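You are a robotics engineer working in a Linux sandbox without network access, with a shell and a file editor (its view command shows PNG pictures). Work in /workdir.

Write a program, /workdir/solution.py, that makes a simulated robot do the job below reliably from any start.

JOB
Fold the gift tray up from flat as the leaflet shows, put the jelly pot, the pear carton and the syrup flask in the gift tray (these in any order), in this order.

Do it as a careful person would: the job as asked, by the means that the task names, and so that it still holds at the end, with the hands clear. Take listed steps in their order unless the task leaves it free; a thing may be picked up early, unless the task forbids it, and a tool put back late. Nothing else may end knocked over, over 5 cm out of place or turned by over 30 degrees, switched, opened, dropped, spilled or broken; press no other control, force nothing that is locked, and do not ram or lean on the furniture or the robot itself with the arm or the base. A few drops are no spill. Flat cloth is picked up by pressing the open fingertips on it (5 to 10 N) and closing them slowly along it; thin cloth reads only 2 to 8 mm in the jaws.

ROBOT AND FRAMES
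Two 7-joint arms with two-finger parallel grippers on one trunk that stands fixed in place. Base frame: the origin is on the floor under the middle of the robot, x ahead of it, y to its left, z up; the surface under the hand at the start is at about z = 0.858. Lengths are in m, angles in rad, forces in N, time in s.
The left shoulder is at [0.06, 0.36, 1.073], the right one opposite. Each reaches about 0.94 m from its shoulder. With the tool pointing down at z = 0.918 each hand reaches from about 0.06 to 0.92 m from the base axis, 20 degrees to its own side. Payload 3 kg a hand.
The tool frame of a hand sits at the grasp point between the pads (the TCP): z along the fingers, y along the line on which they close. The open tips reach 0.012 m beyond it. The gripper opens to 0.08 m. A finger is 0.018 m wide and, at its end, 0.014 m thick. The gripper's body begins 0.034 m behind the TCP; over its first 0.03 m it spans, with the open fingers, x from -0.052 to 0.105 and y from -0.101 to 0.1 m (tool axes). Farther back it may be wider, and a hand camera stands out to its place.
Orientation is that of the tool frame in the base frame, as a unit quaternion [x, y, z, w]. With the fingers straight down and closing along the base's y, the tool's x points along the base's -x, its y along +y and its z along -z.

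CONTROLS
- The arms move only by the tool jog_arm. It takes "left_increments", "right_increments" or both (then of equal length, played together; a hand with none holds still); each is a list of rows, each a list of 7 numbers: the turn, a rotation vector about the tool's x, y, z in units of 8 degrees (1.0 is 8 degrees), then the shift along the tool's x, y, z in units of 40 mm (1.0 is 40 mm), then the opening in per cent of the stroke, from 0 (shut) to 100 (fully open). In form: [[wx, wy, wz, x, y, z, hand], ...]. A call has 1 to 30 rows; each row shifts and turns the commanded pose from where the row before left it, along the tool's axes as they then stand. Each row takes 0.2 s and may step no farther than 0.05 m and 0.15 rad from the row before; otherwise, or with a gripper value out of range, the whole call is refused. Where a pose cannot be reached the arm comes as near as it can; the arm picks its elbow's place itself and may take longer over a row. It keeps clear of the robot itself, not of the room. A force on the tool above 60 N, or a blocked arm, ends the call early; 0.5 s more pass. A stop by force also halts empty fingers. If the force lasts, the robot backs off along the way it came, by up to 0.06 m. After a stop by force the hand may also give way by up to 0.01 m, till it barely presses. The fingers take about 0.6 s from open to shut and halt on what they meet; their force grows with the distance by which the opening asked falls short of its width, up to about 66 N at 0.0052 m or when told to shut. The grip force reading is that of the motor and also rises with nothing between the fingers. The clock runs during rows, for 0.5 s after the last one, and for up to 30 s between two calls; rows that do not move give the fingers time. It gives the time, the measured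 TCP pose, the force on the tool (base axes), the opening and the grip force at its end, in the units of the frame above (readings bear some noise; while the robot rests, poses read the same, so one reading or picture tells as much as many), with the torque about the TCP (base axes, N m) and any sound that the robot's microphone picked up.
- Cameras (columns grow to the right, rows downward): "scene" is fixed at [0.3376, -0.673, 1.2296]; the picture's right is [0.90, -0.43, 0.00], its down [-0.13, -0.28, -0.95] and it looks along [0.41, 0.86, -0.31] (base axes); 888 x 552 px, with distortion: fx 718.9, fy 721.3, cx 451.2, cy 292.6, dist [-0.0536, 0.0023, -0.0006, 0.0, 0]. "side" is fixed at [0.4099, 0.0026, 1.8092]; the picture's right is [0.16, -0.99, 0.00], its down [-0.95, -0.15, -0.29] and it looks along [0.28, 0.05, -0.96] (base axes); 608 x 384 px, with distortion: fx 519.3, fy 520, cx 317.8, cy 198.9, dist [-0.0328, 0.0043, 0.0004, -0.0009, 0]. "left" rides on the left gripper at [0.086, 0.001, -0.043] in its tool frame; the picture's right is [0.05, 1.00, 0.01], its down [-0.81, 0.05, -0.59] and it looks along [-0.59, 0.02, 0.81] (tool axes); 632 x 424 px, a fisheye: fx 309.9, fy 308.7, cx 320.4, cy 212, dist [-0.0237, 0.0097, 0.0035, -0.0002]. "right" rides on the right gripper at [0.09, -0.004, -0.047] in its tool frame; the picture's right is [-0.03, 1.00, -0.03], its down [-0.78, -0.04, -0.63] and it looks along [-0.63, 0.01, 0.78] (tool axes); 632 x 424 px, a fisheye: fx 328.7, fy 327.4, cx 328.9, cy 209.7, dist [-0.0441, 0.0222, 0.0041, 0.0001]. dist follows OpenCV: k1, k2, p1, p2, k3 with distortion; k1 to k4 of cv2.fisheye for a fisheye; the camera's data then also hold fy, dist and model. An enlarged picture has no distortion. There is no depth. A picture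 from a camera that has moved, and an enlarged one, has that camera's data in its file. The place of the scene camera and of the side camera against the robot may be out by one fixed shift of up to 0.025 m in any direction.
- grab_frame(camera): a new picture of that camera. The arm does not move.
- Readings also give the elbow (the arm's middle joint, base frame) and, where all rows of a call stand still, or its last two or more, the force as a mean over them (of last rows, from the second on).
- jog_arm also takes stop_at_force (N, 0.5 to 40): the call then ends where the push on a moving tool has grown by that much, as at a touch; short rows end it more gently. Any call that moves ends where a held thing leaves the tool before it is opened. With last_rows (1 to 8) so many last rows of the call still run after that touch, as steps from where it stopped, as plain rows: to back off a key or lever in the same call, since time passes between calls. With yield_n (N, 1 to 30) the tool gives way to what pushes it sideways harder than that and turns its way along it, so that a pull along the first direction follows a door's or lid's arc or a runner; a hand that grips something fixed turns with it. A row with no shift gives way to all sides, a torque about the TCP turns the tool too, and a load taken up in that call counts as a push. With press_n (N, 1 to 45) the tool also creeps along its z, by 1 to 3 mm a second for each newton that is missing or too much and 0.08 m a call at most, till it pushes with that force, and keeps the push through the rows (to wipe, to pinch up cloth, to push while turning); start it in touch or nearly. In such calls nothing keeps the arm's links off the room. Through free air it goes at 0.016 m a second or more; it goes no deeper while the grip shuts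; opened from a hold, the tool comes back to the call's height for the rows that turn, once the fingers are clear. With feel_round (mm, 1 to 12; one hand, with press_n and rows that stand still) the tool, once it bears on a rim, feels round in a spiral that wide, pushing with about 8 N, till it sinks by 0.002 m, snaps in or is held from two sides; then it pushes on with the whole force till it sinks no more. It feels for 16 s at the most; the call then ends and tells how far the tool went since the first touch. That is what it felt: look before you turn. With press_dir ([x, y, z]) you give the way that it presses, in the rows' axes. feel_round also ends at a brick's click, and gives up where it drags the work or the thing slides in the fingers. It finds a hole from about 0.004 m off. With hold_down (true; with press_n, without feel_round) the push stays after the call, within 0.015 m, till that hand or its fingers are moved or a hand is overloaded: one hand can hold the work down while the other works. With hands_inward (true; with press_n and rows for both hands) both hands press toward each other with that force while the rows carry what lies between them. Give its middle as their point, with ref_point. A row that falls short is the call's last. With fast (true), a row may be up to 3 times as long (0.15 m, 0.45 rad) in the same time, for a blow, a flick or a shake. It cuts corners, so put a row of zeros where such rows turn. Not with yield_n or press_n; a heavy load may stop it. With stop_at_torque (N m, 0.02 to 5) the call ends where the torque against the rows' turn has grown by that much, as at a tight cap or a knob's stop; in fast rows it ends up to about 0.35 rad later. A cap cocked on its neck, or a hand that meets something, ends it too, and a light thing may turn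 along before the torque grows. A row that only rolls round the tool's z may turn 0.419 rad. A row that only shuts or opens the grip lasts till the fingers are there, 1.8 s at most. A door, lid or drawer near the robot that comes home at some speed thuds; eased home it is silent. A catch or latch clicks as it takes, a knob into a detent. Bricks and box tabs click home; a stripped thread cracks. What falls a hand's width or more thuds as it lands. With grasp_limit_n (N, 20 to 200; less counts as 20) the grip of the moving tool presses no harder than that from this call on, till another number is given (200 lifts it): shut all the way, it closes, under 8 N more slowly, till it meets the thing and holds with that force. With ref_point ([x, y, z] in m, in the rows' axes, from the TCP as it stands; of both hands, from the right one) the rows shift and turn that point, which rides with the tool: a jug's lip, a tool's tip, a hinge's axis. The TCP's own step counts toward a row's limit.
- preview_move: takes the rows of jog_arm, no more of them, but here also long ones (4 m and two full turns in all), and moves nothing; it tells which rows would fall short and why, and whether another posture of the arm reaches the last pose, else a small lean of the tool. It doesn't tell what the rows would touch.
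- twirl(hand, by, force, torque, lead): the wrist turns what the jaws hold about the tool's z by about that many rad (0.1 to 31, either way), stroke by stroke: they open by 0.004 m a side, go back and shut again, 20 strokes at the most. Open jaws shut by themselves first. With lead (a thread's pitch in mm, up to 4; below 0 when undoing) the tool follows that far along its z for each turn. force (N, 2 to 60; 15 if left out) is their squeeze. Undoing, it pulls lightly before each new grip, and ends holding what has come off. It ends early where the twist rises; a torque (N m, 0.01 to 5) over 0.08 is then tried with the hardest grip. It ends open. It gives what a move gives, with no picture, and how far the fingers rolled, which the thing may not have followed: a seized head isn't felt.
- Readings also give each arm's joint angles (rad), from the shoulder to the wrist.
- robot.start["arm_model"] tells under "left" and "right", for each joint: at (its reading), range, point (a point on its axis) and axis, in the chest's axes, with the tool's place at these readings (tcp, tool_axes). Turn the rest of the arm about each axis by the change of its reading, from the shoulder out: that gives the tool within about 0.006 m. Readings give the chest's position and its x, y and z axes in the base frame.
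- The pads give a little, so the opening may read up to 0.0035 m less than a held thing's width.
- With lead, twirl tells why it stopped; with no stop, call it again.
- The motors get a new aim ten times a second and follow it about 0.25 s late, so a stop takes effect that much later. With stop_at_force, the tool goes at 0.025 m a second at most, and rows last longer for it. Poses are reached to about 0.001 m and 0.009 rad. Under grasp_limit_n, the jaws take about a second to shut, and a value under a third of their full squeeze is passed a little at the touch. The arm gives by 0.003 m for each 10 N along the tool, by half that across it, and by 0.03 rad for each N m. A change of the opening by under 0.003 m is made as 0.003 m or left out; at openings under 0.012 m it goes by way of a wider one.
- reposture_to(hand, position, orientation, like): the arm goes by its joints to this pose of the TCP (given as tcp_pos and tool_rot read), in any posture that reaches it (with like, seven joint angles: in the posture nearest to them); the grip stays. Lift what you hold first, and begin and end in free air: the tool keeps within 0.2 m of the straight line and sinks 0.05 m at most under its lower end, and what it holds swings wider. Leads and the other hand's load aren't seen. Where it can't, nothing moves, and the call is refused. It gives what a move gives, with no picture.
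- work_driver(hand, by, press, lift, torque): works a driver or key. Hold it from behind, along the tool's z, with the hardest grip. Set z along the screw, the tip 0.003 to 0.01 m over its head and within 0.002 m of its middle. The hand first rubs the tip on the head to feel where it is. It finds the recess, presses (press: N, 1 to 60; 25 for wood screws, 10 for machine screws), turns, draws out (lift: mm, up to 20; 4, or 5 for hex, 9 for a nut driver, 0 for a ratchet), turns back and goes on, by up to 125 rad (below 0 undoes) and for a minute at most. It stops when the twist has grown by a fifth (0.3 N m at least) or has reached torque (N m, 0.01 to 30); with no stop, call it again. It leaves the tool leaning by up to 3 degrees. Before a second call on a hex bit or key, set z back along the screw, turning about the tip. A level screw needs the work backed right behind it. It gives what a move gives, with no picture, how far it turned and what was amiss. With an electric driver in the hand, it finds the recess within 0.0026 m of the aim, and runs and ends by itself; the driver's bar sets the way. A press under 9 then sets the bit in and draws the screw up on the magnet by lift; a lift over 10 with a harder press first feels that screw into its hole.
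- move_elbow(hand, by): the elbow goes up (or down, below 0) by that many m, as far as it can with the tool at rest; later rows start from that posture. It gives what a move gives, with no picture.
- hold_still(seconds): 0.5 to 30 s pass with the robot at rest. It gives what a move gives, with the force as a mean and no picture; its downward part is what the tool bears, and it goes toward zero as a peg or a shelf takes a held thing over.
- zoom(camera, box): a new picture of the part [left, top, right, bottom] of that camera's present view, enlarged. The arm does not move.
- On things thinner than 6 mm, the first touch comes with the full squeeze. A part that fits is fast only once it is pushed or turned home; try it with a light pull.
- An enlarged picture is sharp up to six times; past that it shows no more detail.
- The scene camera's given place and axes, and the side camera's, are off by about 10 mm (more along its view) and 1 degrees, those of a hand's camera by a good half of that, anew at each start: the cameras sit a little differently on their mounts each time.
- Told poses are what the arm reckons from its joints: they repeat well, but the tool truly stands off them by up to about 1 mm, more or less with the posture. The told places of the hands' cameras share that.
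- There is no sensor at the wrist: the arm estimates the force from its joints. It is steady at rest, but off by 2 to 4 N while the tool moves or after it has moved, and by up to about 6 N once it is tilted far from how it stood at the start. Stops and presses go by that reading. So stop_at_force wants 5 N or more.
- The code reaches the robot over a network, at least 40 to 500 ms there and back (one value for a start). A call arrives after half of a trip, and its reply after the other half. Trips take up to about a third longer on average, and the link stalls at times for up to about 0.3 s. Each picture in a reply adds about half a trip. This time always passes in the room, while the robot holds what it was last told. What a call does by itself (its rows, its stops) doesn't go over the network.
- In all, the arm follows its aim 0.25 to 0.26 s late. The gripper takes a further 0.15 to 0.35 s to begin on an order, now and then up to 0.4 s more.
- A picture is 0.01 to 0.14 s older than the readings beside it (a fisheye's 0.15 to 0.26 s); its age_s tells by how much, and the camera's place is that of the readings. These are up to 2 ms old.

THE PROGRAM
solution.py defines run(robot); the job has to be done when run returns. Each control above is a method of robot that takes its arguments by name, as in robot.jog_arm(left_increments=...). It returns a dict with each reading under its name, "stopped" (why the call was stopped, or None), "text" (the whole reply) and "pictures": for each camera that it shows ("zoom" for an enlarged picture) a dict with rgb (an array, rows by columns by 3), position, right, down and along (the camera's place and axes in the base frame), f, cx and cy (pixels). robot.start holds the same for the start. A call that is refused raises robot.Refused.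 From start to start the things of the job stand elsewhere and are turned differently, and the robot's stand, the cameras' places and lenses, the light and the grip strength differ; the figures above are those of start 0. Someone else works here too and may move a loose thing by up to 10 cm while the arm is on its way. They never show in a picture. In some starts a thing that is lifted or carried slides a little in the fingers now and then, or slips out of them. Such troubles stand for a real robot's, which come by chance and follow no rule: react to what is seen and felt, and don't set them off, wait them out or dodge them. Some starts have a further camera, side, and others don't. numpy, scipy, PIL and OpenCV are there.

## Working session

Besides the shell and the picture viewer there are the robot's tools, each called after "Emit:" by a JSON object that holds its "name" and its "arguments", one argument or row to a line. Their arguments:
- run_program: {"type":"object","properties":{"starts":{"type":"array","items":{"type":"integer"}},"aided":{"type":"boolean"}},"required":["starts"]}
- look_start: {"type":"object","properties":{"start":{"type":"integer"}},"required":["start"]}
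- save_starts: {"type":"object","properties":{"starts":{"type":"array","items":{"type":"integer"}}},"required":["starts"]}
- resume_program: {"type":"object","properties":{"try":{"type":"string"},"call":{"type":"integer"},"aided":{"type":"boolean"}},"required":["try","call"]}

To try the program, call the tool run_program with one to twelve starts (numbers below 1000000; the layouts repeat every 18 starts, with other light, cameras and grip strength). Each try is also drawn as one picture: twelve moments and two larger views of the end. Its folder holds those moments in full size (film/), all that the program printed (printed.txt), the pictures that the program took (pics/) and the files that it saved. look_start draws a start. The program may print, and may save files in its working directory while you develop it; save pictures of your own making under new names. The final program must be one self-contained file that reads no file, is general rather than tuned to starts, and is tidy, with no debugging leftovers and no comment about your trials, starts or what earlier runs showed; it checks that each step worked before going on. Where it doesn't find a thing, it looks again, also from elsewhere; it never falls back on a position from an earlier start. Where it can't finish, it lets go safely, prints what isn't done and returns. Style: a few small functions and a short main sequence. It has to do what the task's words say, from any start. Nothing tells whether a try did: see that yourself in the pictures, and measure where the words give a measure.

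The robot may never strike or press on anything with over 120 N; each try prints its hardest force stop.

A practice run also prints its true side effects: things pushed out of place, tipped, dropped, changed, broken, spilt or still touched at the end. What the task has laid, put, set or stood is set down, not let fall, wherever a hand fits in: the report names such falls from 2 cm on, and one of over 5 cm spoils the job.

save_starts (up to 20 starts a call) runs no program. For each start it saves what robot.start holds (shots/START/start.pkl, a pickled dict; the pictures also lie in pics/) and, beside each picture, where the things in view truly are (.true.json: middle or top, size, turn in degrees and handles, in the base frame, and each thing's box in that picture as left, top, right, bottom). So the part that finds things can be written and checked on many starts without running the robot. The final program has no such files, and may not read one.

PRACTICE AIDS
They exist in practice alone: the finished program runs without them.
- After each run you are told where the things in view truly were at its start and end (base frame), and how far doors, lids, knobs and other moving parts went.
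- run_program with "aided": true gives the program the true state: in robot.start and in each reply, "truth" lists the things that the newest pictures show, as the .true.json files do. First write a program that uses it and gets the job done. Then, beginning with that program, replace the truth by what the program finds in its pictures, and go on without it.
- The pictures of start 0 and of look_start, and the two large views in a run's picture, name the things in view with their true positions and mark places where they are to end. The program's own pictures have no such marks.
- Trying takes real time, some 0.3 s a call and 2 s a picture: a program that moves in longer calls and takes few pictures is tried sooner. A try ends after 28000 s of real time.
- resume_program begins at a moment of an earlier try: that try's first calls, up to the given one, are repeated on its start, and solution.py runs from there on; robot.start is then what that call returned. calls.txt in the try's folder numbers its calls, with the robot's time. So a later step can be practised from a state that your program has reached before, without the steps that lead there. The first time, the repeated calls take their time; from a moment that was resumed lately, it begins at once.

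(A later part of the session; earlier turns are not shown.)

```bash
cd /workdir && cat src/d_fold.py
```

```text
# ---------------------------------------------------------------- folding

def across(tray, s, roll=0):
    """Fingers down and closing across the tray, camera toward the end s."""
    return turn(tray.u, roll) @ tool(-UP, s * tray.u)


def slanted(tray, roll=0):
    """The right hand leaning away from the left one, so that both fit over the tray's middle."""
    return turn(tray.u, roll) @ tool(tray.u - UP, tray.u)


def along(tray, roll=0, tilt=0):
    """Fingers down and closing along the tray, camera toward the robot."""
    return turn(tray.u, tilt) @ turn(tray.v, roll) @ tool(-UP, -tray.v)


def steady(tray, u):
    """One finger on the floor at u, the near wall between the jaws."""
    return fingertip(tray.at(u, -30, CARD), across(tray, np.sign(u), 12), tray.v, STROKE, FINGER)


def press(rig, hand, force):
    """Press down harder and harder, giving way sideways, up to that force or until something clicks."""
    clicks = rig.clicks
    for _ in range(14):
        felt, aim = rig.force(hand), rig.aim[hand]
        if np.linalg.norm(felt) > force or rig.clicks > clicks:
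            return
        rig.go({hand: [aim._replace(p=aim.p + [*.15 * felt[:2], -np.clip((force - felt[2]) / 6, 1.5, 5)])]}, step=2)


def take_places(rig, tray, worker, start, hold, force):
    """The worker goes to its start, and the other hand presses the card onto the table."""
    holder = other(worker)
    rig.hover({holder: hold, worker: start}, tray.z + 150)
    rig.keep_elbow_out()
    rig.go({holder: [lowered(hold, 4)], worker: [start]}, step=4)
    press(rig, holder, force)


def crease_wall(rig, tray, w, attempt):
    """A flat wall offers no hold: pin it down and tilt the rest of the blank up by its far edge."""
    edge = np.array([2 * HALF_V, 0]) + WALL * np.array(cos_sin(max(tray.angle("wall", -w), 0)))
    radius, slope = np.hypot(*edge), np.degrees(np.arctan2(edge[1], edge[0]))
    under, bite = min(.7 * edge[1], 6), 5 + 1.5 * attempt

    def pad(angle, depth, z):
        c, s = cos_sin(angle + slope)
        point = tray.at(5, w * (HALF_V - radius * c + depth), radius * s - under + z)
        return fingertip(point, across(tray, 1, -3 * w), -w * tray.v, STROKE)

    hold = fingertip(tray.at(-5, w * 87, CARD), slanted(tray, -5 * w), -w * tray.v, STROKE, FINGER)
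    take_places(rig, tray, "left", pad(0, -8, 1.2), hold, 42)
    rig.go({"left": [pad(0, -1, .8), pad(0, 1, -1), pad(0, bite, -1), pad(0, bite, 0)]}, step=3)
    rig.go({"left": [pad(a, bite + .15 * min(a, 20), 1.2) for a in np.linspace(4.2, 42, 10)]}, step=8)
    rig.go({"left": [pad(a, 5, 1.2) for a in (35, 30, 25, 20)] + [pad(20, -20, 0)]}, step=12)


def fold_wall(rig, tray, w, _attempt):
    """Push a long wall up and far over, so that it springs back to about upright."""
    worker = HAND[-w]
    R = slanted(tray) if w > 0 else across(tray, 1)

    def back(out, z):
        gap = np.clip(2 * (15 - out), 0, STROKE if w > 0 else 30)
        return fingertip(tray.at(-w * 30, w * (HALF_V + out), z), R, -w * tray.v, gap, FINGER)

    def arc(angle):
        c, s = cos_sin(angle)
        if angle <= 90:
            return back(WALL * c + 1.5 * s - 4, max(2, WALL * s - 8))
        return back(42 * c - 2.5 * s, 1.5 + 40 * s - 1.5 * c)

    hold = fingertip(tray.at(w * 30, -w * 30, CARD), across(tray, 1, 12) if w > 0 else slanted(tray, -4),
                     w * tray.v, STROKE, FINGER)
    take_places(rig, tray, worker, back(60, 2), hold, 38)
    rig.go({worker: [arc(a) for a in (15, 22, *range(30, 171, 10))]}, step=6)
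    for angle in (177, 183, 188, 192):
        if rig.force(worker)[2] < 24:
            rig.go({worker: [arc(angle)]}, step=4)
    rig.go({worker: [arc(a) for a in range(155, 64, -15)]}, step=12)


def fold_ears(rig, tray, s, _attempt):
    """Sweep the ears at one end inward, well past square."""
    worker = HAND[s]

    def tips(w, angle, z):
        c, n = cos_sin(angle)
        off = 1.5 + 9 * abs(n) + FINGER * abs(c)
        return Pose(tray.at(s * (EAR_U + 40 * c + off * n), w * (HALF_V + 2 - 40 * n + off * c), z + TIP), across(tray, s), 0)

    take_places(rig, tray, worker, tips(1, -65, 65), steady(tray, -80 * s), 28)
    for w in (1, -1):
        rig.go({worker: [tips(w, -65, 65), tips(w, -65, 30)]}, step=20)
        rig.go({worker: [tips(w, a, 30) for a in np.linspace(-50, 157, 14)]}, step=12)
        rig.go({worker: [tips(w, a, 30) for a in (120, 95, 70, 55)] + [tips(w, 55, 65)]}, step=20)


def raise_end(rig, tray, s, attempt):
    """Curl the flap's edge up with a pad, take it again from below and swing the end wall up.

    A flap that ducks under the finger is bent enough afterwards to be taken farther down.
    """
    worker = HAND[s]

    def pad(*points, bite=0):
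        return [fingertip(tray.at(s * (u - bite), 0, z), along(tray, -s * np.interp(u, (100, 175), (12, 3))),
                          s * tray.u, np.interp(u, (100, 175), (34, 56))) for u, z in points]

    take_places(rig, tray, worker, *pad((223, 1.2)), steady(tray, -65 * s), 44)
    rig.go({worker: pad((216, .8), (214, -1)) + pad((210.5, -1), (210.5, 0), bite=attempt)}, step=3)
    rig.go({worker: pad((209, 7), (206, 14), (203, 20.5), (199, 27), (192.5, 34), (186, 38), bite=attempt)}, step=10)
    heights = (15, 22, 26, 39, 50, 57, 60, 59) if attempt % 2 else (22, 33, 41, 52, 61, 67, 69, 68)
    swing = zip((196, 180, 170, 159, 146, 130, 113, 102), heights)
    rig.go({worker: pad((203, 31), (218, 18), (219, 6), (209, 7), *swing)}, step=6)
    rig.go({worker: [a._replace(gap=34) for a in pad((130, 70), (160, 72), (185, 74), (190, 110))]}, step=15)


def astride(tray, s, inner, outer, z, tilt=0):
    """The jaws astride an end wall, their pads that far from the tray's middle and their tips that high."""
    return Pose(tray.at(s * (inner + outer) / 2, 0, z + TIP), along(tray, 0, tilt), outer - inner)


def press_home(rig, tray, s, pinch, force):
    """Press on the wall's top with the palm, so that the tabs click into their slots.

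    Meanwhile the jaws keep the tabs over the slots. They pinch lightly, since they also brake the wall.
    """
    worker, rest = HAND[s], astride(tray, s, 105, 118, 7, 4)
    rig.go({other(worker): [lowered(steady(tray, -75 * s), 7)]}, step=3)
    rig.go({worker: [rest] * 3 + [rest._replace(gap=pinch)] * 4}, step=3)
    press(rig, worker, force)
    rig.go({worker: [lowered(rig.aim[worker], -3)]})


def lock_end(rig, tray, s, attempt):
    """Roll the inner wall over the ears, pinch it upright and press it home."""
    worker = HAND[s]

    def jaws(*stations):
        return [astride(tray, s, *station) for station in stations]

    def rolled(*stations):
        return [fingertip(tray.at(s * u, 0, z), along(tray, -25 * s), s * tray.u, gap) for u, z, gap in stations]

    # A wall that an earlier attempt has curled is pushed upright by the outer finger, with the inner one held higher.
    curl = tray.angle("top", s) + tray.angle("inner", s) if attempt else 0
    if curl > 80:
        sweep = rolled((172, 70, 80), (172, 22, 80), (150, 28, 80), (133, 38, 80),
                       *[(117, 42, gap) for gap in range(80, 43, -6)], (116, 26, 38)) + jaws((88, 119, 28))
    else:
        z = 72 if curl < 65 else 62
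        sweep = jaws((224, 224, 38), (174, 174, z - 8), (149, 169, z), (127, 167, z + 2), (109, 159, z - 2), (94, 138, 62),
                     (78, 130, 56), (83, 130, 52), (87, 129, 46), (89, 128, 37))
    take_places(rig, tray, worker, sweep[0], steady(tray, -75 * s), 33)
    if rig.go({worker: sweep}, step=7, stop_at_force=22):
        raise Trouble("the end wall does not give way")
    # The outer pad keeps off the wall until the step in the finger has passed the wall's top.
    rig.go({worker: jaws((90, 128, 28)) * 2}, step=4)
    if tray.local(rig.pose(worker).p)[2] > 39 + TIP:
        raise Trouble("the inner wall jams")
    rig.go({worker: jaws((90, 123, 27, 4), (91, 119, 25, 4), (95, 119, 20, 4), (98, 119, 13, 4))}, step=3)
    for pinch in (8.5, 9.3, 7.5, 8.5, 6):
        if not rig.clicks:
            with suppress(Trouble):
                press_home(rig, tray, s, pinch, 50)
    press_home(rig, tray, s, 13, 38)
    rig.go({worker: jaws(*[(105, 118, 7, 4)] * 3, *[(80, 140, 7, 4)] * 4)}, step=3)


def let_go(rig):
    """Stop pushing and open both hands where they are."""
    rig.settle(*HAND.values())
    rig.go({hand: [pose._replace(gap=STROKE)] * 4 for hand, pose in rig.sent.items()})


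def inspect(rig, guesses, creases=(), slant=False):
    """Look at the tray from both ends; if it does not show, again from higher up."""
    tray = guesses[0]
    for height in (170, 240):
        views = rig.look({"left": (tray.at(140, 0, height), across(tray, 1)),
                          "right": (tray.at(-140, 0, height), slanted(tray) if slant else across(tray, -1))})
        seen = max((read_tray(views, guess, creases) for guess in guesses), key=lambda t: contrast(views, t, 2)[0])
        if contrast(views, seen, 2)[0] > .3:
            return seen
    raise Trouble("the tray is not to be seen")


def try_step(rig, tray, step, side, attempt, expected):
    """Do a folding step once, then measure the long walls and the creases that it should have folded."""
    try:
        step(rig, tray, side, attempt)
    except Trouble as trouble:
        print(f"{step.__name__} broke off: {trouble}")
        let_go(rig)
    creases = [("wall", 1), ("wall", -1), *(crease for crease in expected if crease[0] in ("ear", "outer"))]
    return inspect(rig, [tray.folded(expected), tray], creases, slant=step in (crease_wall, fold_wall))


def work(rig, tray, step, side, expected, done):
    """Repeat a folding step until the pictures show that it is done."""
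    for attempt in range(4):
        if not done(tray):
            tray = try_step(rig, tray, step, side, attempt, expected)
    if not done(tray):
        raise Trouble(f"{step.__name__} did not work")
    return tray


def slide_tray(rig, tray, goal):
    """Take the tray by its near wall, which is up already, and slide it to the goal. Returns it as seen."""
    def wall(place, gap):
        return Pose(place.at(45, -HALF_V - 36 * cos_sin(tray.angle("wall", -1))[0], 36), across(place, 1), gap)

    rig.go({"right": [rig.aim["right"]._replace(p=tray.at(-330, 0, 250))]})
    try:
        rig.hover({"left": wall(tray, 30)}, rig.aim["left"].p[2], 40)
        if rig.go({"left": [wall(tray, 30)]}, step=5, stop_at_force=7):
            raise Trouble("the hand met something")
        rig.go({"left": [wall(tray, 0)] * 3}, grasp_limit_n=20)
        rig.go({"left": [wall(goal, 0)]}, step=8)
    except Trouble as trouble:
        print(f"Sliding the tray broke off: {trouble}")
    rig.go({"left": [rig.aim["left"]._replace(gap=30)] * 3})
    rig.go({"left": [lowered(rig.aim["left"], -40)]}, step=15, grasp_limit_n=200)
    return inspect(rig, [goal, tray], [("wall", 1), ("wall", -1)])


def make_room(rig, room, tray, s):
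    """The tray creeps while it is folded, and its ends lie near other things: move it if that pays."""
    goal = choose_place(room, tray, s)
    if place_worth(room, goal, s) < place_worth(room, tray, s) + 30:
        return tray
    return slide_tray(rig, tray, goal)


def close_end(rig, tray, s):
    """Raise an end wall and lock it, until its tabs are heard to click home."""
    raised = {("outer", s): 36, ("inner", s): 38}
    locked = dict.fromkeys([("outer", s), ("top", s), ("inner", s)], 90)
    rig.clicks = 0
    for attempt in range(4):
        tray = work(rig, tray, raise_end, s, raised, lambda t: t.angle("outer", s) > 18)
        tray = try_step(rig, tray, lock_end, s, attempt, locked)
        if rig.clicks:
            return tray.folded({**locked, ("ear", s, 1): 90, ("ear", s, -1): 90})
    raise Trouble("an end wall does not lock")


def fold_tray(rig, tray, room):
    """The leaflet's order: long walls, ears, then each end wall up and its inner wall over and home."""
    rig.spread_elbow()
    for w in (1, -1):
        tray = work(rig, tray, crease_wall, w, {("wall", w): 15}, lambda t: t.angle("wall", w) > 8)
    for w in (-1, 1):
        upright = {("wall", w): 89, ("ear", 1, w): -38, ("ear", -1, w): -38}
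        tray = work(rig, tray, fold_wall, w, upright, lambda t: t.angle("wall", w) > 83)
    rig.go({"right": [Pose(tray.at(-140, 0, 230), along(tray), STROKE)]})
    for s in (-1, 1):
        ears = {("ear", s, w): 84 for w in (1, -1)}
        tray = make_room(rig, room, tray, s)
        tray = work(rig, tray, fold_ears, s, ears, lambda t: min(t.angle(*ear) for ear in ears) > 60)
    for s in HAND:
        tray = close_end(rig, make_room(rig, room, tray, s), s)
    return tray
```

```bash
cd /workdir && cat src/b_see.py src/c_plan.py
```

```text
# ---------------------------------------------------------------- seeing the tray

# A quarter of the flat blank's edges as (u, v) corners, listed by the creases that they swing on.
EDGES = {(): [[(104.7, 48), (104.7, 23)], [(108.8, 23), (108.8, 48)]],
         ("wall",): [[(0, 115), (110, 115)]],
         ("ear", "wall"): [[(111, 112.8), (148, 110.8), (173, 97), (173, 74)]],
         ("outer",): [[(113, 0), (113, 20)], [(113, 51), (113, 66)], [(118, 68.3), (162, 68.3)]],
         ("top", "outer"): [[(160, 0), (160, 64)]],
         ("inner", "top", "outer"): [[(168, 64), (215, 61.2), (215, 50)], [(215, 21), (215, 0)]]}
CREASE_U = {"ear": EAR_U, "outer": HALF_U, "top": 161.2, "inner": 168}


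class View:
    """A hand camera's picture. Its mount error is a shift and a turn in the camera's own axes."""

    def __init__(self, hand, picture, mount):
        self.hand, self.lens = hand, picture
        self.rgb = cv2.GaussianBlur(np.asarray(picture["rgb"], np.float32), (0, 0), .8) + 4
        self.red = self.rgb[..., 0] / (self.rgb[..., 0] + self.rgb[..., 1])
        logs = np.log(self.rgb)
        self.tints = logs[..., ::2] - logs[..., 1:2]
        self.tints -= np.median(self.tints[:len(logs) // 2], axis=(0, 1))
        self.remount(mount)

    def remount(self, mount):
        told = np.column_stack([self.lens[axis] for axis in ("right", "down", "along")])
        self.p = 1000 * np.array(self.lens["position"]) + told @ mount[:3]
        self.R = told @ Rotation.from_rotvec(mount[3:], degrees=True).as_matrix()

    def pixels(self, points):
        x, y, z = np.moveaxis((points - self.p) @ self.R, -1, 0)
        r = np.hypot(x, y) + 1e-9
        t = np.arctan2(r, z)
        scale = t * np.polyval([*self.lens["dist"][::-1], 1], t * t) / r
        return np.stack([self.lens["cx"] + self.lens["f"] * scale * x, self.lens["cy"] + self.lens["fy"] * scale * y], -1)

    def tint(self, points):
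        """How much redder and bluer than the wood, which fills most of the view, those points look."""
        return sample(self.tints, self.pixels(points))


def sample(image, pixels):
    """The image's values at those pixels; NaN outside it."""
    flat = pixels.reshape(-1, 2).astype(np.float32)
    grid = np.resize(flat, (len(flat) // 1024 + 1, 1024, 2))
    values = cv2.remap(image, grid, None, cv2.INTER_LINEAR, borderValue=[np.nan] * 4)
    return values.reshape(-1, *image.shape[2:])[:len(flat)].reshape(pixels.shape[:-1] + image.shape[2:])


def crease_of(panel, s, w):
    return {"wall": (panel, w), "ear": (panel, s, w)}.get(panel, (panel, s))


@cache
def flat_edges(spacing):
    """Along the flat blank's edges: a point, one just beyond the edge and one just over the card."""
    runs = []
    for panels, s, w in product(EDGES, (1, -1), (1, -1)):
        triples = []
        for a, b in (side for corners in EDGES[panels] for side in zip(np.array(corners), corners[1:])):
            n = max(1, round(np.linalg.norm(b - a) / spacing))
            out = np.cross(UP, unit([*(b - a), 0]))
            triples += [np.r_[a + t * (b - a), 0] + [0 * UP, out, UP] for t in (np.arange(n) + .5) / n]
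        runs.append(([crease_of(panel, s, w) for panel in panels], np.array(triples) * [s, w, 1]))
    return runs


def edges(tray, spacing=5):
    """Points on the card's edges as it is folded now, the ways out of the card, and its normals."""
    runs = []
    for creases, triples in flat_edges(spacing):
        for crease in creases:
            way = crease[1] * np.eye(3)[int(crease[0] == "wall")]
            pivot = way * CREASE_U.get(crease[0], HALF_V)
            triples = (triples - pivot) @ turn([way[1], -way[0], 0], tray.angle(*crease)).T + pivot
        runs.append(triples)
    points, beyond, over = np.moveaxis(np.concatenate(runs) @ [tray.u, tray.v, UP], 1, 0)
    return points + tray.at(0, 0, CARD / 2), beyond - points, over - points


def on_face(view, points, normals):
    return points + CARD / 2 * normals * np.sign(((view.p - points) * normals).sum(-1, keepdims=True))


def contrast(views, tray, reach, shifts=np.zeros((1, 3))):
    """How well the red ends at the card's edges, from 0 to 1, for each shift of the tray."""
    points, outs, normals = edges(tray, 5 if reach < 5 else 20)
    drops = []
    for view in views:
        face = on_face(view, points, normals) + shifts[:, None]
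        drops.append(sample(view.red, view.pixels(face - reach * outs)) - sample(view.red, view.pixels(face + reach * outs)))
    return np.nan_to_num(np.clip(np.array(drops) / .08, -1, 1)).mean((0, 2))


def search_tray(views, tray, span, swing):
    """Try all places within span of the guess, turned by up to swing."""
    for step in (12, 4):
        ticks = step * np.arange(-(span // step), span // step + 1)
        shifts = np.array(list(product(ticks, ticks, [0])))
        yaws = tray.yaw + np.arange(-swing, swing + 1, step / 2)
        scores = np.array([contrast(views, replace(tray, yaw=yaw), 1.3 * step, shifts) for yaw in yaws])
        i, j = np.unravel_index(scores.argmax(), scores.shape)
        tray, span, swing = replace(tray, x=tray.x + shifts[j, 0], y=tray.y + shifts[j, 1], yaw=yaws[i]), 20, 8
    return tray


def search_fold(views, tray, crease):
    """Try all angles of one crease; for an end wall, together with those of its inner wall."""
    if crease[0] == "outer":
        shapes = [(a, .1 * b, .9 * b) for a in range(0, 75, 3) for b in range(0, 130, 7)] + [(90, 90, 90)]
        choices = [dict(zip([crease, ("top", crease[1]), ("inner", crease[1])], shape)) for shape in shapes]
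    else:
        choices = [{crease: a} for a in range(-80 if crease[0] == "ear" else 0, 100, 2)]
    return max(map(tray.folded, choices), key=lambda choice: contrast(views, choice, 2)[0])


def match_edges(view, tray, reach):
    """For the edge points that show: their numbers, the pixels where the red ends, and the way across."""
    points, outs, normals = edges(tray)
    face = on_face(view, points, normals)
    pixels = view.pixels(face)
    way = (view.pixels(face + np.cross(outs, normals)) - pixels) @ [[0, 1], [-1, 0]]
    way /= np.linalg.norm(way, axis=1, keepdims=True) + 1e-9
    spread = (way * (view.pixels(face + outs) - pixels)).sum(1, keepdims=True)
    way *= np.sign(spread)
    offsets = np.arange(-reach, reach + .1, .25)
    line = pixels[:, None] + offsets[:, None] * way[:, None]
    drop = np.nan_to_num(sample(view.red, line - 1.5 * way[:, None]) - sample(view.red, line + 1.5 * way[:, None]))
    best = drop.argmax(1)
    seen = np.flatnonzero((drop.max(1) > .04) & (abs(offsets[best]) < reach) & (abs(spread[:, 0]) > .15))
    return seen, line[seen, best[seen]], way[seen]


def fit_tray(views, tray, creases=(), mounts=None):
    """Fit the tray's place and those creases to the edges seen; with mounts, correct these as well."""
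    hands = list(mounts or ())
    guess = np.array([tray.x, tray.y, tray.yaw, *(tray.angle(*crease) for crease in creases), *np.zeros(6 * len(hands))])
    leeway = np.array([20] * (3 + len(creases)) + [4, 4, 4, .5, .5, .5] * len(hands))

    def model(x):
        for hand, mount in zip(hands, x[3 + len(creases):].reshape(-1, 6)):
            mounts[hand] = mount
        for view in views if hands else ():
            view.remount(mounts[view.hand])
        return Tray(*x[:3], tray.z, {**tray.folds, **dict(zip(creases, x[3:]))})

    def misses(x):
        points, _, normals = edges(model(x))
        return np.concatenate([((view.pixels(on_face(view, points[seen], normals[seen])) - pixels) * way).sum(1)
                               for view, (seen, pixels, way) in zip(views, matches)] + [(x - guess) / leeway])

    x = guess
    for reach in (16, 10, 6, 4, 3) if hands else (8, 4, 3):
        matches = [match_edges(view, model(x), reach) for view in views]
        x = optimize.least_squares(misses, x, loss="cauchy", f_scale=reach / 5, x_scale=leeway, max_nfev=12).x
    return model(x)


def read_tray(views, tray, creases=()):
    """Find the tray near where it was, and measure those creases."""
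    for span, swing in (120, 36), (12, 6):
        tray = fit_tray(views, search_tray(views, tray, span, swing))
        for crease in creases:
            tray = search_fold(views, tray, crease)
    return fit_tray(views, tray, [*creases, *[("inner", crease[1]) for crease in creases if crease[0] == "outer"]])


# ---------------------------------------------------------------- making room

CELL = 4
GRID = np.stack(np.meshgrid(np.arange(200., 1000, CELL), np.arange(-600., 800, CELL), [0.], indexing="ij"), -1)[:, :, 0]
SURVEY = [((400, 560, 0), (420, 20, 0)), ((420, 300, 0), (400, -280, 0)), ((600, 420, -80), (600, -120, 80))]
# As (u, v): what the hands need while they fold, and what they and the blank take up while it slides.
FOLD_ROOM = [(s * u * share, w * v * share) for s, w, share in product((1, -1), (1, -1), (1, .8, .6))
             for u, v in [(300, 0), (300, 35), (265, 70), (265, 110), (220, 135), (190, 190), (140, 210), (60, 240), (0, 240)]]
CAGE_ROOM = [(246, 60), (246, 105), (195, 110), (145, 125), (-246, -60), (-246, -115), (-190, -150), (-145, -190)]
SLIDE_ROOM = CAGE_ROOM[1::2] + [(s * u, w * v) for s, w in product((1, -1), (1, -1))
                                for u, v in [(220, 0), (220, 30), (218, 62), (175, 100), (110, 115), (40, 115)]]

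# Each cell's distance from the nearest thing, the middle of the board, and points on the other things' feet.
Table = namedtuple("Table", "room board clutter")
# The end whose hand takes the far notch, and how far that hand leans back.
Cage = namedtuple("Cage", "far lean")


def find_blank(rig):
    """Look over the whole table, twice if need be. Returns the blank and the views."""
    for _ in range(2):
        views = [view for poses in SURVEY for view in rig.look(
            {hand: (np.array([x, y, TABLE + 290.]), down(yaw)) for hand, (x, y, yaw) in zip(HAND.values(), poses)})]
        tray = fit_tray(views, search_tray(views, Tray(620, 150, 0, TABLE), 264, 90), mounts=rig.mounts)
        if contrast(views[-2:], tray, 2)[0] > .3:
            return tray, views
    raise Trouble("the flat tray is not to be seen")


def map_table(views, tray):
    """Find the blue board, and all else on the table that is neither wood nor blank."""
    cells = GRID + UP * tray.z
    tints = np.ma.masked_invalid([view.tint(cells) for view in views])
    tints[np.array([np.linalg.norm(cells - view.p, axis=-1) > 1.8 * (view.p[2] - tray.z) for view in views])] = np.ma.masked
    counts = (abs(tray.local(cells)[..., :2]) > [226, 126]).any(-1) & (cells[..., 0] > 380)
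    blue = ndimage.binary_opening((tints[..., 1] - tints[..., 0]).max(0).filled(0) > .55, iterations=2)
    patches = ndimage.label(blue & counts & (np.linalg.norm(cells - tray.at(0, 0, 0), axis=-1) < 480))[0]
    board = (patches == np.bincount(patches[patches > 0], minlength=2)[1:].argmax() + 1)
    odd = np.ma.median(np.hypot(tints[..., 0], tints[..., 1]), 0).filled(0) > .2
    taken = ndimage.binary_opening(odd & counts, iterations=2) | board
    room = CELL * (ndimage.distance_transform_edt(~taken) - ndimage.distance_transform_edt(taken))
    clutter = cells[taken & (CELL * ndimage.distance_transform_edt(~board) > 40)][::3]
    return Table(room, cells[board].mean(0) if board.any() else tray.at(0, 0, 0) - [0, 300, 0], clutter)


def clearances(room, tray, outline):
    points = tray.at(0, 0, 0) + np.array(outline) @ [tray.u, tray.v]
    return ndimage.map_coordinates(room, ((points - GRID[0, 0]) / CELL).T[:2], order=1, mode="nearest")


def place_worth(room, place, s):
    """How well both arms reach a place, and how much room it leaves for work at the end s (0: in the middle)."""
    u, v = np.transpose(FOLD_ROOM)
    outline = np.column_stack([u * (7 + s * np.sign(u)) / 8, v + 8])
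    crowding = np.exp(-clearances(room, place, outline) / 15).sum()
    reach = slack("right", place.at(-115, 130, 150), across(place, -1))
    return 3 * min(reach - 10, 0) - 25 * crowding - .3 * abs(place.x - 500) - .05 * abs(place.y - 180) - .6 * abs(place.yaw)


def choose_place(room, tray, s=0):
    places = product((490, 500, 515), range(20, 316, 5), range(-10, 11, 5))
    return max((Tray(*place, tray.z, tray.folds) for place in places), key=lambda place: place_worth(room, place, s))


def choose_way(room, tray, goal, cage):
    """A way to the goal, bowed as far as it takes to keep the blank off its neighbours."""
    start, end = np.array([[t.x, t.y, t.yaw] for t in (tray, goal)])
    outline = np.array(SLIDE_ROOM) * [cage.far, 1]

    def way(bow):
        return [Tray(*(start + t * (end - start) + 4 * t * (1 - t) * bow * [15, 15, 5]), tray.z) for t in np.linspace(0, 1, 13)]

    def cost(bow):
        return sum((np.maximum(25 - clearances(room, place, outline), 0) ** 2).sum() for place in way(bow)) + 10 * bow @ bow

    return way(min(map(np.array, product(range(-3, 4), repeat=3)), key=cost))


def notch(tray, s, cage, play=12, z=0):
    """A fingertip in a notch between ear and flap; two opposite ones cage the blank without squeezing it."""
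    v, tilt = (64 + play, -cage.lean) if s == cage.far else (-73 - play, 0)
    return fingertip(tray.at(s * (173 + play), v, z), along(tray, -4 * s, tilt), s * tray.u, STROKE)


def choose_cage(room, tray, attempt):
    """Of the pairs of notches within reach, the one with more room; on every second attempt, the other.

    A hand that is far out leans back for reach and room, though it then guides less exactly.
    """
    cages = [Cage(s, 15 if tray.at(173 * s, 76, 0)[0] > 640 else 0) for s in HAND]
    cages = [cage for cage in cages if all(slack(HAND[s], *notch(tray, s, cage)[:2]) > 5 for s in HAND)] or cages
    cages.sort(key=lambda cage: -clearances(room, tray, np.array(CAGE_ROOM) * [cage.far, 1]).min())
    return cages[attempt % len(cages)]


def slide_blank(rig, room, tray, goal, cage):
    """Feel for the table in two notches, then lead the blank to the goal. Returns the table's height."""
    def both(*stations):
        return {HAND[s]: [notch(place, s, cage, play, z) for place, play, z in stations] for s in HAND}

    def levels():
        return np.array([rig.pose(HAND[s]).p[2] - notch(tray, s, cage).p[2] for s in HAND])

    rig.hover({HAND[s]: notch(tray, s, cage) for s in HAND}, tray.z + 180, 25)
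    touched = [rig.go({hand: path}, step=4, stop_at_force=7) for hand, path in both((tray, 12, -25)).items()]
    if not all(touched) or np.ptp(levels()) > 4:
        raise Trouble("the table was not felt in both notches")
    z = levels().mean() - 2
    rig.go(both((tray, 12, z), (tray, 0, z)), step=5)
    rig.go(both(*[(place, 0, z) for place in choose_way(room, tray, goal, cage)], (goal, 10, z)), step=15)
    return tray.z + levels().mean() - 1


def calibrate(rig, tray):
    """Seen with the hands turned three ways, the flat blank tells how the cameras truly sit."""
    views = [view for z, left, right in ((170, across(tray, 1), across(tray, -1)), (230, along(tray), along(tray)),
                                         (170, across(tray, 1), slanted(tray)))
             for view in rig.look({"left": (tray.at(140, 0, z), left), "right": (tray.at(-140, 0, z), right)})]
    tray = fit_tray(views, search_tray(views, tray, 48, 12), mounts=rig.mounts)
    return tray, min(contrast([view], tray, 2)[0] for view in views) > .35


def bring_blank(rig):
    """Slide the blank to where both hands can work on it. Returns it and the map of the table."""
    for attempt in range(4):
        rig.mounts = {hand: np.zeros(6) for hand in HAND.values()}
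        tray, views = find_blank(rig)
        table = map_table(views, tray)
        goal = choose_place(table.room, tray)
        try:
            goal.z = slide_blank(rig, table.room, tray, goal, choose_cage(table.room, tray, attempt))
            tray, sure = calibrate(rig, goal)
            if sure and np.abs([tray.x - goal.x, tray.y - goal.y, 3 * (tray.yaw - goal.yaw)]).max() < 22:
                return tray, table
        except Trouble as trouble:
            print(f"Sliding the blank broke off: {trouble}")
    raise Trouble("the blank could not be brought within reach")
```

```bash
cd /workdir && cat dev/t1.py dev/t5.py; cat show.sh brief.sh; ls; ls runs 2>/dev/null | tail -20
```

```text
import pickle
np.set_printoptions(precision=1,suppress=True,linewidth=200)
class Spy:
    """passes calls on, keeps the truth"""
    def __init__(s,robot): s.r=robot; s.T={}; s.start=robot.start; s.Refused=robot.Refused; s.note(robot.start); s.n=0; s.log=[]; globals()['ARM']=robot.start.get('arm_model') or ARM0
    def note(s,r):
        for t in r.get('truth') or []: s.T[t['name']]=t
    def __getattr__(s,n):
        def f(**k):
            r=getattr(s.r,n)(**k); s.note(r); s.n+=1
            if 'left_elbow' in r: s.log.append((*arm_gap(r),s.n,swivel(r),swivel(r,'right')))
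            x=' | '.join(l for l in r['text'].split('\n') if not l.startswith(('left_','right_','chest','time','stops so far','hardest press')) and 'joints allow' not in l)
            if n=='jog_arm' and x: print('   .' if 'as was asked' in x or 'left the tool' in x else '  !',s.n,x[:230],*([max(r['left_ft_force'][2],0),r['right_ft_force'][2]] if 'click' in x else []))
            return r
        return f
    def tray(s,z=None):
        T=s.T; t=T['gift tray']; P=lambda n:1000*np.array(T['gift tray '+n]['pivot'])
        a=np.radians(t['yaw']); u=np.array([np.cos(a),np.sin(a),0]); c=[1000*np.array(t['centre'])]
        try:
            u=u+2*unit(P('right outer wall')-P('left outer wall')); c+=[P(n) for n in ('back wall','front wall','left outer wall','right outer wall')]
        except KeyError: pass
        f=1 if u[1]>0 else -1; u=u*f; c=np.mean(c,0); folds={}
        for n,t2 in T.items():
            if 'now' in t2 and n.startswith('gift tray'):
                e=f if 'right' in n else -f; w=f if 'front' in n else -f
                k=('ear',e,w) if 'ear' in n else ('outer',e) if 'outer' in n else ('top',e) if 'top' in n else ('inner',e) if 'inner' in n else ('wall',w)
                folds[k]=t2['now']
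        return Tray(c[0],c[1],np.degrees(np.arctan2(-u[0],u[1])),c[2]-1.5 if z is None else z,folds)
def brief(t):
    a=lambda *k:'%.0f'%t.angle(*k)
    return f"({t.x:.1f} {t.y:.1f} {t.yaw:.1f} z{t.z:.1f}) w {a('wall',1)},{a('wall',-1)}"+''.join(f" {'LR'[s<0]} e{a('ear',s,1)},{a('ear',s,-1)} {a('outer',s)}/{a('top',s)}/{a('inner',s)}" for s in (1,-1))
def chatty(rig,spy,split=0):
    go=rig.go
    def one(paths,*a,**k):
        r=go(paths,*a,**k); t=spy.tray()
        print('    ',spy.n,*[f"{h[0]}{t.local(rig.pose(h).p)} F{rig.force(h)@np.c_[t.u,t.v,UP]} g{rig.pose(h).gap:.0f}" for h in HAND.values()],brief(t)); return r
    def go2(paths,*a,**k):
        if split and len(paths)==1:
            (h,p),=paths.items()
            for i in range(0,len(p),split): r=one({h:p[i:i+split]},*a,**k)
            return r
        return one(paths,*a,**k)
    rig.go=go2
def endlog(rig,spy,s,split=1):
    go=rig.go; h=HAND[s]
    def one(paths,*a,**k):
        r=go(paths,*a,**k); t=spy.tray(); q=rig.pose(h); p=t.local(q.p); F=rig.force(h)@np.c_[s*t.u,t.v,UP]; A=lambda *k:'%.1f'%t.angle(*k)
        print(f"E{spy.n} {s*p[0]-q.gap/2:.0f}..{s*p[0]+q.gap/2:.0f} z{p[2]-12:.1f} F{F[0]:.0f},{F[1]:.0f},{F[2]:.0f} g{q.gap:.1f}/{rig.reply[h+'_grasp_force']:.0f} e{A('ear',s,1)},{A('ear',s,-1)} {A('outer',s)}/{A('top',s)}/{A('inner',s)} H{rig.force(other(h))@np.c_[s*t.u,UP]} tilt{np.degrees(q.R[:,2]@np.c_[s*t.u,t.v])} yaw{np.degrees(q.R[:,1]@t.v):.1f}"); return r
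    def go2(paths,*a,**k):
        if split and list(paths)==[h]:
            p=paths[h]; i=0
            while i<len(p):
                j=i+1
                while j<len(p) and np.allclose(p[j].p,p[i].p) and p[j].gap==p[i].gap: j+=1
                r=one({h:p[i:j]},*a,**k); i=j
                if r: break
            return r
        return one(paths,*a,**k)
    rig.go=go2
    return go
def arms(r):
    o=[]
    for h in ('left','right'):
        R=Rotation.from_quat(r[h+'_tool_rot']).as_matrix(); e=1000*np.array(r[h+'_elbow']); w=1000*np.array(r[h+'_tcp_pos'])-207*R[:,2]; d=w-e; s=w-SHOULDER[h]
        o.append('%s e%s az%.0f(%.0f) q%s'%(h[0],e.round().astype(int),np.degrees(np.arctan2(d[1],d[0])),np.degrees(np.arctan2(s[1],s[0])),np.degrees(r[h+'_joint angles']).round().astype(int)))
    return ' '.join(o)
def balls(r,h):
    R=Rotation.from_quat(r[h+'_tool_rot']).as_matrix(); z=R[:,2]; p=1000*np.array(r[h+'_tcp_pos']); m=ARM[h]; Q=np.eye(3); X=[]
    for i in range(7): X.append(Q@m['axis'][i]); Q=Q@Rotation.from_rotvec(np.array(m['axis'][i])*(r[h+'_joint angles'][i]-m['at'][i])).as_matrix()
    f=X[4]*np.sign(X[4]@(p-207*z-1000*np.array(r[h+'_elbow']))); d=unit(f-z*(f@z)); W=p-207*z-88*d; a=np.cross(z,d)*(1 if h=='left' else -1)
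    B=[]
    for n,A,C,rad in (('bulge',W+40*a,W+85*a,50),('strut',W+85*a,W+70*a-200*f,30),('l6',W-10*a,W+20*a,50),('l7',p-130*z,p-245*z,46),('fore',W-200*f,W-330*f,60)):
        B+=[(n,A+t*(C-A),rad) for t in np.linspace(0,1,8)]
    return B
def arm_gap(r):
    L,Rr=balls(r,'left'),balls(r,'right'); D=distance.cdist([b[1] for b in L],[b[1] for b in Rr])-np.add.outer([b[2] for b in L],[b[2] for b in Rr])
    i,j=np.unravel_index(D.argmin(),D.shape); return round(D.min()),L[i][0],Rr[j][0]
def swivel(r,h='left'):
    R=Rotation.from_quat(r[h+'_tool_rot']).as_matrix(); w=1000*np.array(r[h+'_tcp_pos'])-207*R[:,2]-SHOULDER[h]
    return round((1000*np.array(r[h+'_elbow'])-SHOULDER[h])@unit(np.cross(UP,w))*(1 if h=='left' else -1))
ARM0={'left': {'axis': [[0.0, 0.0, -1.0], [0.3539, 0.9353, 0.0], [0.1789, -0.0677, -0.9815], [0.4451, 0.8953, 0.0194], [-0.8634, 0.4233, 0.2746], [0.4402, 0.8979, -0.0001], [-0.0002, 0.0002, 1.0]], 'at': [0.36181, -0.19251, 0.10158, 2.04046, 0.02025, 1.29242, 0.45588]}, 'right': {'axis': [[0.0, 0.0, 1.0], [-0.096, 0.9954, 0.0], [-0.3154, -0.0304, 0.9485], [-0.1741, 0.9844, -0.0263], [0.9622, 0.1643, -0.2173], [-0.1683, 0.9857, 0.0001], [0.0012, 0.0003, -1.0]], 'at': [0.09617, -0.32254, 0.08308, 2.11132, 0.02705, 1.35054, 0.16842]}}

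import time
STAGE='fold'
def logged(spy):
    g=globals(); LOG=[]
    def keep(tag,views,*extra):
        LOG.append((tag,spy.n,[(v.hand,{k:(cv2.imencode('.png',np.asarray(x))[1] if k=='rgb' else x) for k,x in v.lens.items()}) for v in views],dict(spy.T),{h:m.copy() for h,m in spy.rig.mounts.items()},extra))
        pickle.dump(LOG,open('log.pkl','wb'))
    def true():
        try: return brief(spy.tray())
        except Exception as e: return '?'
    def wrap(name,after):
        f=g[name]
        def w(*a,**k):
            t=time.process_time(); r=f(*a,**k); after(r,time.process_time()-t,*a,**k); return r
        w.__name__=name; g[name]=w
    tt=lambda t:(t.x,t.y,t.yaw,t.z,t.folds)
    last={}
    def a1(r,dt,views,tray,creases=()):
        if last.get('n')!=spy.n: keep('read',views,tt(tray),list(creases))
        last.update(n=spy.n,views=views)
        if len(views)==1: print(spy.n,' recheck %.1f %.1f c%.2f'%(r.x-tray.x,r.y-tray.y,contrast(views,r,2)[0]))
    wrap('read_tray',a1)
    def told(r,name):
        q=spy.tray(); print(spy.n,name,'err',np.array([r.x-q.x,r.y-q.y,r.yaw-q.yaw]),'c%.2f'%contrast(last['views'],r,2)[0],true()); print('        read',brief(r)); print('  gap',name,*min(spy.log),'| L',min(x[4] for x in spy.log),max(x[4] for x in spy.log),'R',min(x[5] for x in spy.log),max(x[5] for x in spy.log)); spy.log.clear()
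    wrap('try_step',lambda r,dt,rig,tray,step,*a:told(r,step.__name__))
    wrap('slide_tray',lambda r,dt,*a:told(r,'slide_tray'))
    wrap('survey',lambda r,dt,*a:told(r[0],'survey'))
    def a2(r,dt,rig):
        keep('find',r[1]); print(spy.n,'find',brief(r[0])); print('   true',true())
    wrap('find_blank',a2)
    wrap('choose_place',lambda r,dt,*a:print(spy.n,'place',brief(r).split(' z')[0]))
    wrap('slide_blank',lambda r,dt,*a:print(spy.n,'slid z %.1f'%r,true()))
    wrap('calibrate',lambda r,dt,*a:print(spy.n,'calib',brief(r[0]),r[1],'true',true(),*spy.rig.mounts.values()))
    def a3(r,dt,views,kind,places,feet,size=None):
        if len(views)==1 or kind is KINDS[0]: keep('gift',views,kind.name,places.mean(0),feet,size)
        g,sc=r; q=spy.T[kind.name]; d=np.array([g.x,g.y,g.foot,g.foot+g.height,g.length])-1000*np.array([*q['centre'][:2],*q['foot_top_z'],q['size'][0]])
        print(spy.n,' gift',kind.name,len(views),'%.2f'%sc,d.round().astype(int),'' if kind.profile else 'y%.0f'%((g.yaw-q['yaw']+90)%180-90))
    wrap('find_gift',a3)
    wrap('take',lambda r,dt,rig,gift,grip:print(spy.n,'took',gift.kind.name,np.array(grip),'gap %.1f/%.1f'%(rig.pose('right').gap,span(gift,grip)),rig.reply['right_grasp_force']))
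    wrap('set_down',lambda r,dt,rig,g,grip:print(spy.n,'set',rig.pose('right').p-around(g,grip).p,rig.force('right')))
    wrap('press_home',lambda r,dt,rig,t,s,p,f:p==13 or print(spy.n,'press',p,rig.clicks,'z%.1f'%(t.local(rig.pose(HAND[s]).p)[2]-TIP),'g%.1f'%rig.pose(HAND[s]).gap,rig.reply[HAND[s]+'_grasp_force']))
    wrap('take_places',lambda r,dt,rig,t,w,st,hold,f:print(' hold',spy.n,f,rig.aim[other(w)].p-hold.p,rig.force(other(w))))
    return keep,wrap
real_run=run
def run(robot):
    spy=Spy(robot); keep,wrap=logged(spy); R=Rig
    def mk(r): spy.rig=R(r); return spy.rig
    globals()['Rig']=mk; st={}
    wrap('bring_blank',lambda r,*a:st.update(table=r[1]))
    def folded(r,*a):
        print('FOLDED',spy.n); pickle.dump((vars(r),tuple(st['table']),spy.rig.mounts),open('state.pkl','wb'))
    wrap('fold_tray',folded)
    try: real_run(spy)
    finally: print(' '*3000+'.')
#!/bin/bash
# show.sh N [pattern]: key lines of the last N runs
for d in $(ls -d runs/* | tail -${1:-1}); do echo "== $d"; grep -v '^ *\.\?$' $d/printed.txt | grep -E "${2:-^[^ ]|^  !}" | sed 's/ *$//; s/  */ /g; s/\[ /[/g; s/ [LR] e-\?0,-\?0 -\?0\/-\?0\/-\?0//g' | cut -c1-${3:-230}; done
#!/bin/bash
./show.sh $1 '^[^ ]|^  !' ${2:-150} | python3 -c "
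import sys,re
out=[];sc={}
def flush():
    global sc
    if sc: print('   ',' | '.join(k+' '+','.join(v) for k,v in sc.items()))
    sc={}
for l in sys.stdin:
    l=l.rstrip(); w=l.split()
    if len(w)>2 and w[1]=='gift':
        e=[int(x) for x in re.search(r'\[(.*)\]',l)[1].split()]; d=max(abs(e[0]),abs(e[1]))
        sc.setdefault(w[3],[]).append(('('+w[5][1:]+')') if d>25 else w[5][1:]+('' if d<=3 and abs(e[3])<=5 else str(e))); continue
    flush()
    if len(w)>1 and w[1] in('find','slid','calib','survey'): continue
    if len(w)>2 and w[2]=='err':
        e=max(abs(float(x)) for x in re.search(r'\[(.*?)\]',l)[1].split()); print(w[0],w[1][:6]+('' if e<1.8 else '!%.1f'%e),end='; '); continue
    l=l.replace('heard: click, click','CLICK').replace('(the readings are from after the stop)','').replace('out of reach, approached as far as the arm can','OOR').replace('; the commanded pose is now the measured one','')
    print(l,end='; ' if len(w)>1 and (w[1] in ('took','recheck','place') or 'CLICK' in l) else '\n')
flush()
"
brief.sh
det.sh
dev
ends.sh
l2.sh
last.sh
mont.py
pics
pics.sh
runs
shots
show.sh
solution.py
src
start0
v
117_start16
118_start37
118_start38
118_start39
118_start40
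118_start41
118_start42
119_start41
120_start41
121_start40
122_start40
123_start40
124_start38
125_start40
126_start40
127_start40
128_start37
128_start38
128_start40
128_start41
```

```bash
cd /workdir && grep -v '^ *\.\?$' runs/128_start41/printed.txt | sed -n '/FOLDED/,$p' | cut -c1-260 | head -90; sed -n '372,386p' runs/128_start41/calls.txt | cut -c1-400; ls runs/128_start41 runs/128_start41/film
```

```text
FOLDED 332
343 slide_tray err [-0.3 -0.6  0.3] c0.42 (503.8 181.2 0.3 z869.5) w 89,90 L e90,90 89/89/90 R e90,90 89/88/91
        read (503.5 180.6 0.6 z869.6) w 89,90 L e90,90 90/90/90 R e90,90 90/90/90
  gap slide_tray 185 bulge bulge 341 257 15 | L 249 263 R -8 15
353  gift jelly pot 3 0.35 [ 0 -1  0  2 -3] 
353  gift pear carton 3 0.35 [ 0  0 -2  1 -1] y0
353  gift syrup flask 3 0.37 [0 0 0 1 1] 
353 survey err [-0.4  0.3  0.3] c0.36 (503.8 181.2 0.3 z869.5) w 89,90 L e90,90 89/89/90 R e90,90 89/88/91
        read (503.4 181.5 0.7 z869.6) w 89,90 L e90,90 90/90/90 R e90,90 90/90/90
  gap survey 180 bulge bulge 344 250 10 | L 118 250 R 0 10
356  gift syrup flask 1 0.30 [1 0 0 1 1] 
359 took syrup flask [15  0 24 26] gap 22.2/22.1 19.2
361  recheck 0.2 -2.9 c0.28
   . 363 stopped in row 17 (right hand): the force on the tool changed by as much as was asked; the commanded pose now lies on the row's line, as far along as the tool got
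364 set [-0.1  0.1  0.1] [-0.1 -1.4 -2.6]
374  gift jelly pot 3 0.35 [ 0 -1  1  3 -3] 
374  gift jelly pot 3 0.10 [ 13 480  -8  -6  -3] 
374  gift pear carton 3 0.35 [ 1  0 -2  1 -1] y-0
374  gift pear carton 3 0.16 [-189  289   -8   -4   -1] y43
374  gift syrup flask 3 0.12 [ 377 -455   -2   -2    1] 
374  gift syrup flask 3 0.35 [0 1 0 1 1] 
374 survey err [-0.2  0.3  0.3] c0.32 (503.8 181.2 0.3 z869.5) w 89,90 L e90,90 89/89/90 R e90,90 89/88/91
        read (503.6 181.5 0.6 z869.6) w 89,90 L e90,90 90/90/90 R e90,90 90/90/90
  gap survey 157 bulge bulge 360 273 26 | L 115 273 R 0 33
377  gift jelly pot 1 0.28 [-2 -1  1  3 -3] 
380 took jelly pot [ 0 12 24 26] gap 49.6/46.5 18.9
   . 381 heard: thud | stopped in row 10 (right hand): the held thing left the tool; the commanded pose is now the measured one
Moving the jelly pot broke off: stopped in row 10 (right hand): the held thing left the tool; the commanded pose is now the measured one
392  gift jelly pot 3 0.16 [  96 -276   14   25   -3] 
392  gift jelly pot 3 0.09 [ 21 346   6  17  -3] 
392  gift pear carton 3 0.35 [ 1  0 -2  2 -1] y-0
392  gift pear carton 3 0.16 [-188  290  -11   -8   -1] y-68
392  gift syrup flask 3 0.10 [  55 -349    1    1    1] 
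392  gift syrup flask 3 0.35 [-1  1  1  1  1] 
392 survey err [-0.5  0.3  0.4] c0.33 (503.8 181.2 0.3 z869.5) w 89,90 L e90,90 89/89/90 R e90,90 89/88/91
        read (503.3 181.5 0.7 z869.6) w 89,90 L e90,90 90/90/90 R e90,90 90/90/90
  gap survey 267 l7 bulge 390 231 -1 | L 114 272 R -6 4
395  gift jelly pot 1 0.15 [  48 -293   14   25   -3] 
Moving the jelly pot broke off: it is no longer where it was
406  gift jelly pot 3 0.17 [  94 -277    7   18   -3] 
406  gift jelly pot 3 0.09 [ 21 346   5  16  -3] 
406  gift pear carton 3 0.35 [ 1  0 -2  1 -1] y-0
406  gift pear carton 3 0.16 [-93 441 -10  -6  -1] y61
406  gift syrup flask 3 0.10 [  55 -348    0    0    1] 
406  gift syrup flask 3 0.36 [0 1 0 0 1] 
406 survey err [-0.7  0.2  0.3] c0.33 (503.8 181.2 0.3 z869.5) w 89,90 L e90,90 89/89/90 R e90,90 89/88/91
        read (503.1 181.4 0.6 z869.6) w 89,90 L e90,90 90/90/90 R e90,90 90/90/90
  gap survey 270 l7 bulge 404 233 0 | L 117 274 R -5 2
409  gift jelly pot 1 0.16 [  61 -333    7   18   -3] 
Moving the jelly pot broke off: it is no longer where it was
420  gift jelly pot 3 0.16 [  97 -278   15   26   -3] 
420  gift jelly pot 3 0.09 [ 20 344   5  16  -3] 
420  gift pear carton 3 0.35 [ 1  0 -2  2 -1] y-0
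420  gift pear carton 3 0.16 [-93 438 -10  -6  -1] y60
420  gift syrup flask 3 0.10 [  54 -344   -3   -3    1] 
420  gift syrup flask 3 0.35 [1 1 0 0 1] 
420 survey err [-0.6  0.1  0.3] c0.33 (503.8 181.2 0.3 z869.5) w 89,90 L e90,90 89/89/90 R e90,90 89/88/91
        read (503.2 181.3 0.6 z869.6) w 89,90 L e90,90 90/90/90 R e90,90 90/90/90
  gap survey 269 l7 bulge 418 234 1 | L 118 272 R -3 4
423  gift jelly pot 1 0.17 [  87 -295   15   26   -3] 
Moving the jelly pot broke off: it is no longer where it was
434  gift jelly pot 3 0.17 [  97 -278   14   25   -3] 
434  gift jelly pot 3 0.08 [  2 314   6  16  -3] 
434  gift pear carton 3 0.35 [ 0  0 -2  2 -1] y0
434  gift pear carton 3 0.16 [-86 483  -9  -5  -1] y-69
434  gift syrup flask 3 0.11 [  55 -347   -1    0    1] 
434  gift syrup flask 3 0.34 [0 1 0 0 1] 
434 survey err [-0.7 -0.2  0.2] c0.34 (503.8 181.2 0.3 z869.5) w 89,90 L e90,90 89/89/90 R e90,90 89/88/91
        read (503.1 181.0 0.6 z869.6) w 89,90 L e90,90 90/90/90 R e90,90 90/90/90
  gap survey 270 l7 bulge 432 235 3 | L 120 273 R -2 4
437  gift jelly pot 1 0.15 [  88 -271   14   25   -3] 
Moving the jelly pot broke off: it is no longer where it was
448  gift jelly pot 3 0.17 [  78 -287   12   23   -3] 
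448  gift jelly pot 3 0.09 [-135  262    6   17   -3] 
448  gift pear carton 3 0.35 [ 1  0 -2  2 -1] y-0
448  gift pear carton 3 0.16 [-94 441  -7  -3  -1] y61
448  gift syrup flask 3 0.10 [  55 -348    1    1    1] 
448  gift syrup flask 3 0.34 [0 2 1 2 1] 
448 survey err [-0.4  0.4  0.3] c0.32 (503.8 181.2 0.3 z869.5) w 89,90 L e90,90 89/89/90 R e90,90 89/88/91
        read (503.4 181.6 0.7 z869.6) w 89,90 L e90,90 90/90/90 R e90,90 90/90/90
  gap survey 271 l7 bulge 446 234 3 | L 118 275 R 0 5
451  gift jelly pot 1 0.16 [  59 -332   12   23   -3] 
Moving the jelly pot broke off: it is no longer where it was
462  gift jelly pot 3 0.15 [  95 -278    9   19   -3] 
462  gift jelly pot 3 0.09 [  3 315   4  15  -3] 
462  gift pear carton 3 0.35 [ 1  0 -3  1 -1] y-0
462  gift pear carton 3 0.16 [-92 384  -5  -2  -1] y56
462  gift syrup flask 3 0.10 [  55 -347   -1    0    1] 
462  gift syrup flask 3 0.35 [-1  1  0  1  1] 
472  gift jelly pot 3 0.15 [  80 -291   16   27   -3] 
372 679.5 s jog_arm
373 679.7 s grab_frame
374 679.9 s grab_frame
375 689.4 s jog_arm
376 692.9 s jog_arm
377 693.1 s grab_frame
378 694.9 s jog_arm
379 697.6 s jog_arm
380 700.1 s jog_arm
381 702.7 s jog_arm
382 705.0 s jog_arm
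383 706.7 s jog_arm
384 712.3 s jog_arm
385 712.5 s grab_frame
386 712.8 s grab_frame
runs/128_start41:
calls.txt
film
film.png
log.pkl
pics
printed.txt
solution.py
state.pkl

runs/128_start41/film:
00_0s.png
01_38s.png
02_79s.png
03_121s.png
04_175s.png
05_247s.png
06_307s.png
07_427s.png
08_590s.png
09_731s.png
10_859s.png
11_988s.png
```

```bash
cd /workdir && grep -l "slipped\|left the tool.*Moving\|Moving the" runs/*/printed.txt | head -40; grep -h "Moving the" runs/*/printed.txt | cut -c1-150 | sort | uniq -c; grep -c " took " runs/1*/printed.txt | grep -v ':0'
```

```text
runs/073_start17/printed.txt
runs/111_start11/printed.txt
runs/111_start13/printed.txt
runs/111_start16/printed.txt
runs/128_start41/printed.txt
      8 Moving the jelly pot broke off: it is no longer where it was
      1 Moving the jelly pot broke off: stopped in row 10 (right hand): the held thing left the tool; the commanded pose is now the measured one
      1 Moving the jelly pot broke off: stopped in row 6 (right hand): the held thing left the tool; the commanded pose is now the measured one
      1 Moving the jelly pot broke off: the hand met something
      1 Moving the pear carton broke off: stopped in row 9 (right hand): the held thing left the tool; the commanded pose is now the measured one
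      1 Moving the syrup flask broke off: stopped in row 5 (right hand): the held thing left the tool; the commanded pose is now the measured one
runs/111_start11/printed.txt:4
runs/111_start13/printed.txt:3
runs/111_start14/printed.txt:3
runs/111_start15/printed.txt:3
runs/111_start16/printed.txt:4
runs/111_start9/printed.txt:3
runs/117_start12/printed.txt:3
runs/117_start14/printed.txt:3
runs/117_start16/printed.txt:3
runs/128_start37/printed.txt:3
runs/128_start38/printed.txt:3
runs/128_start40/printed.txt:3
runs/128_start41/printed.txt:2
```

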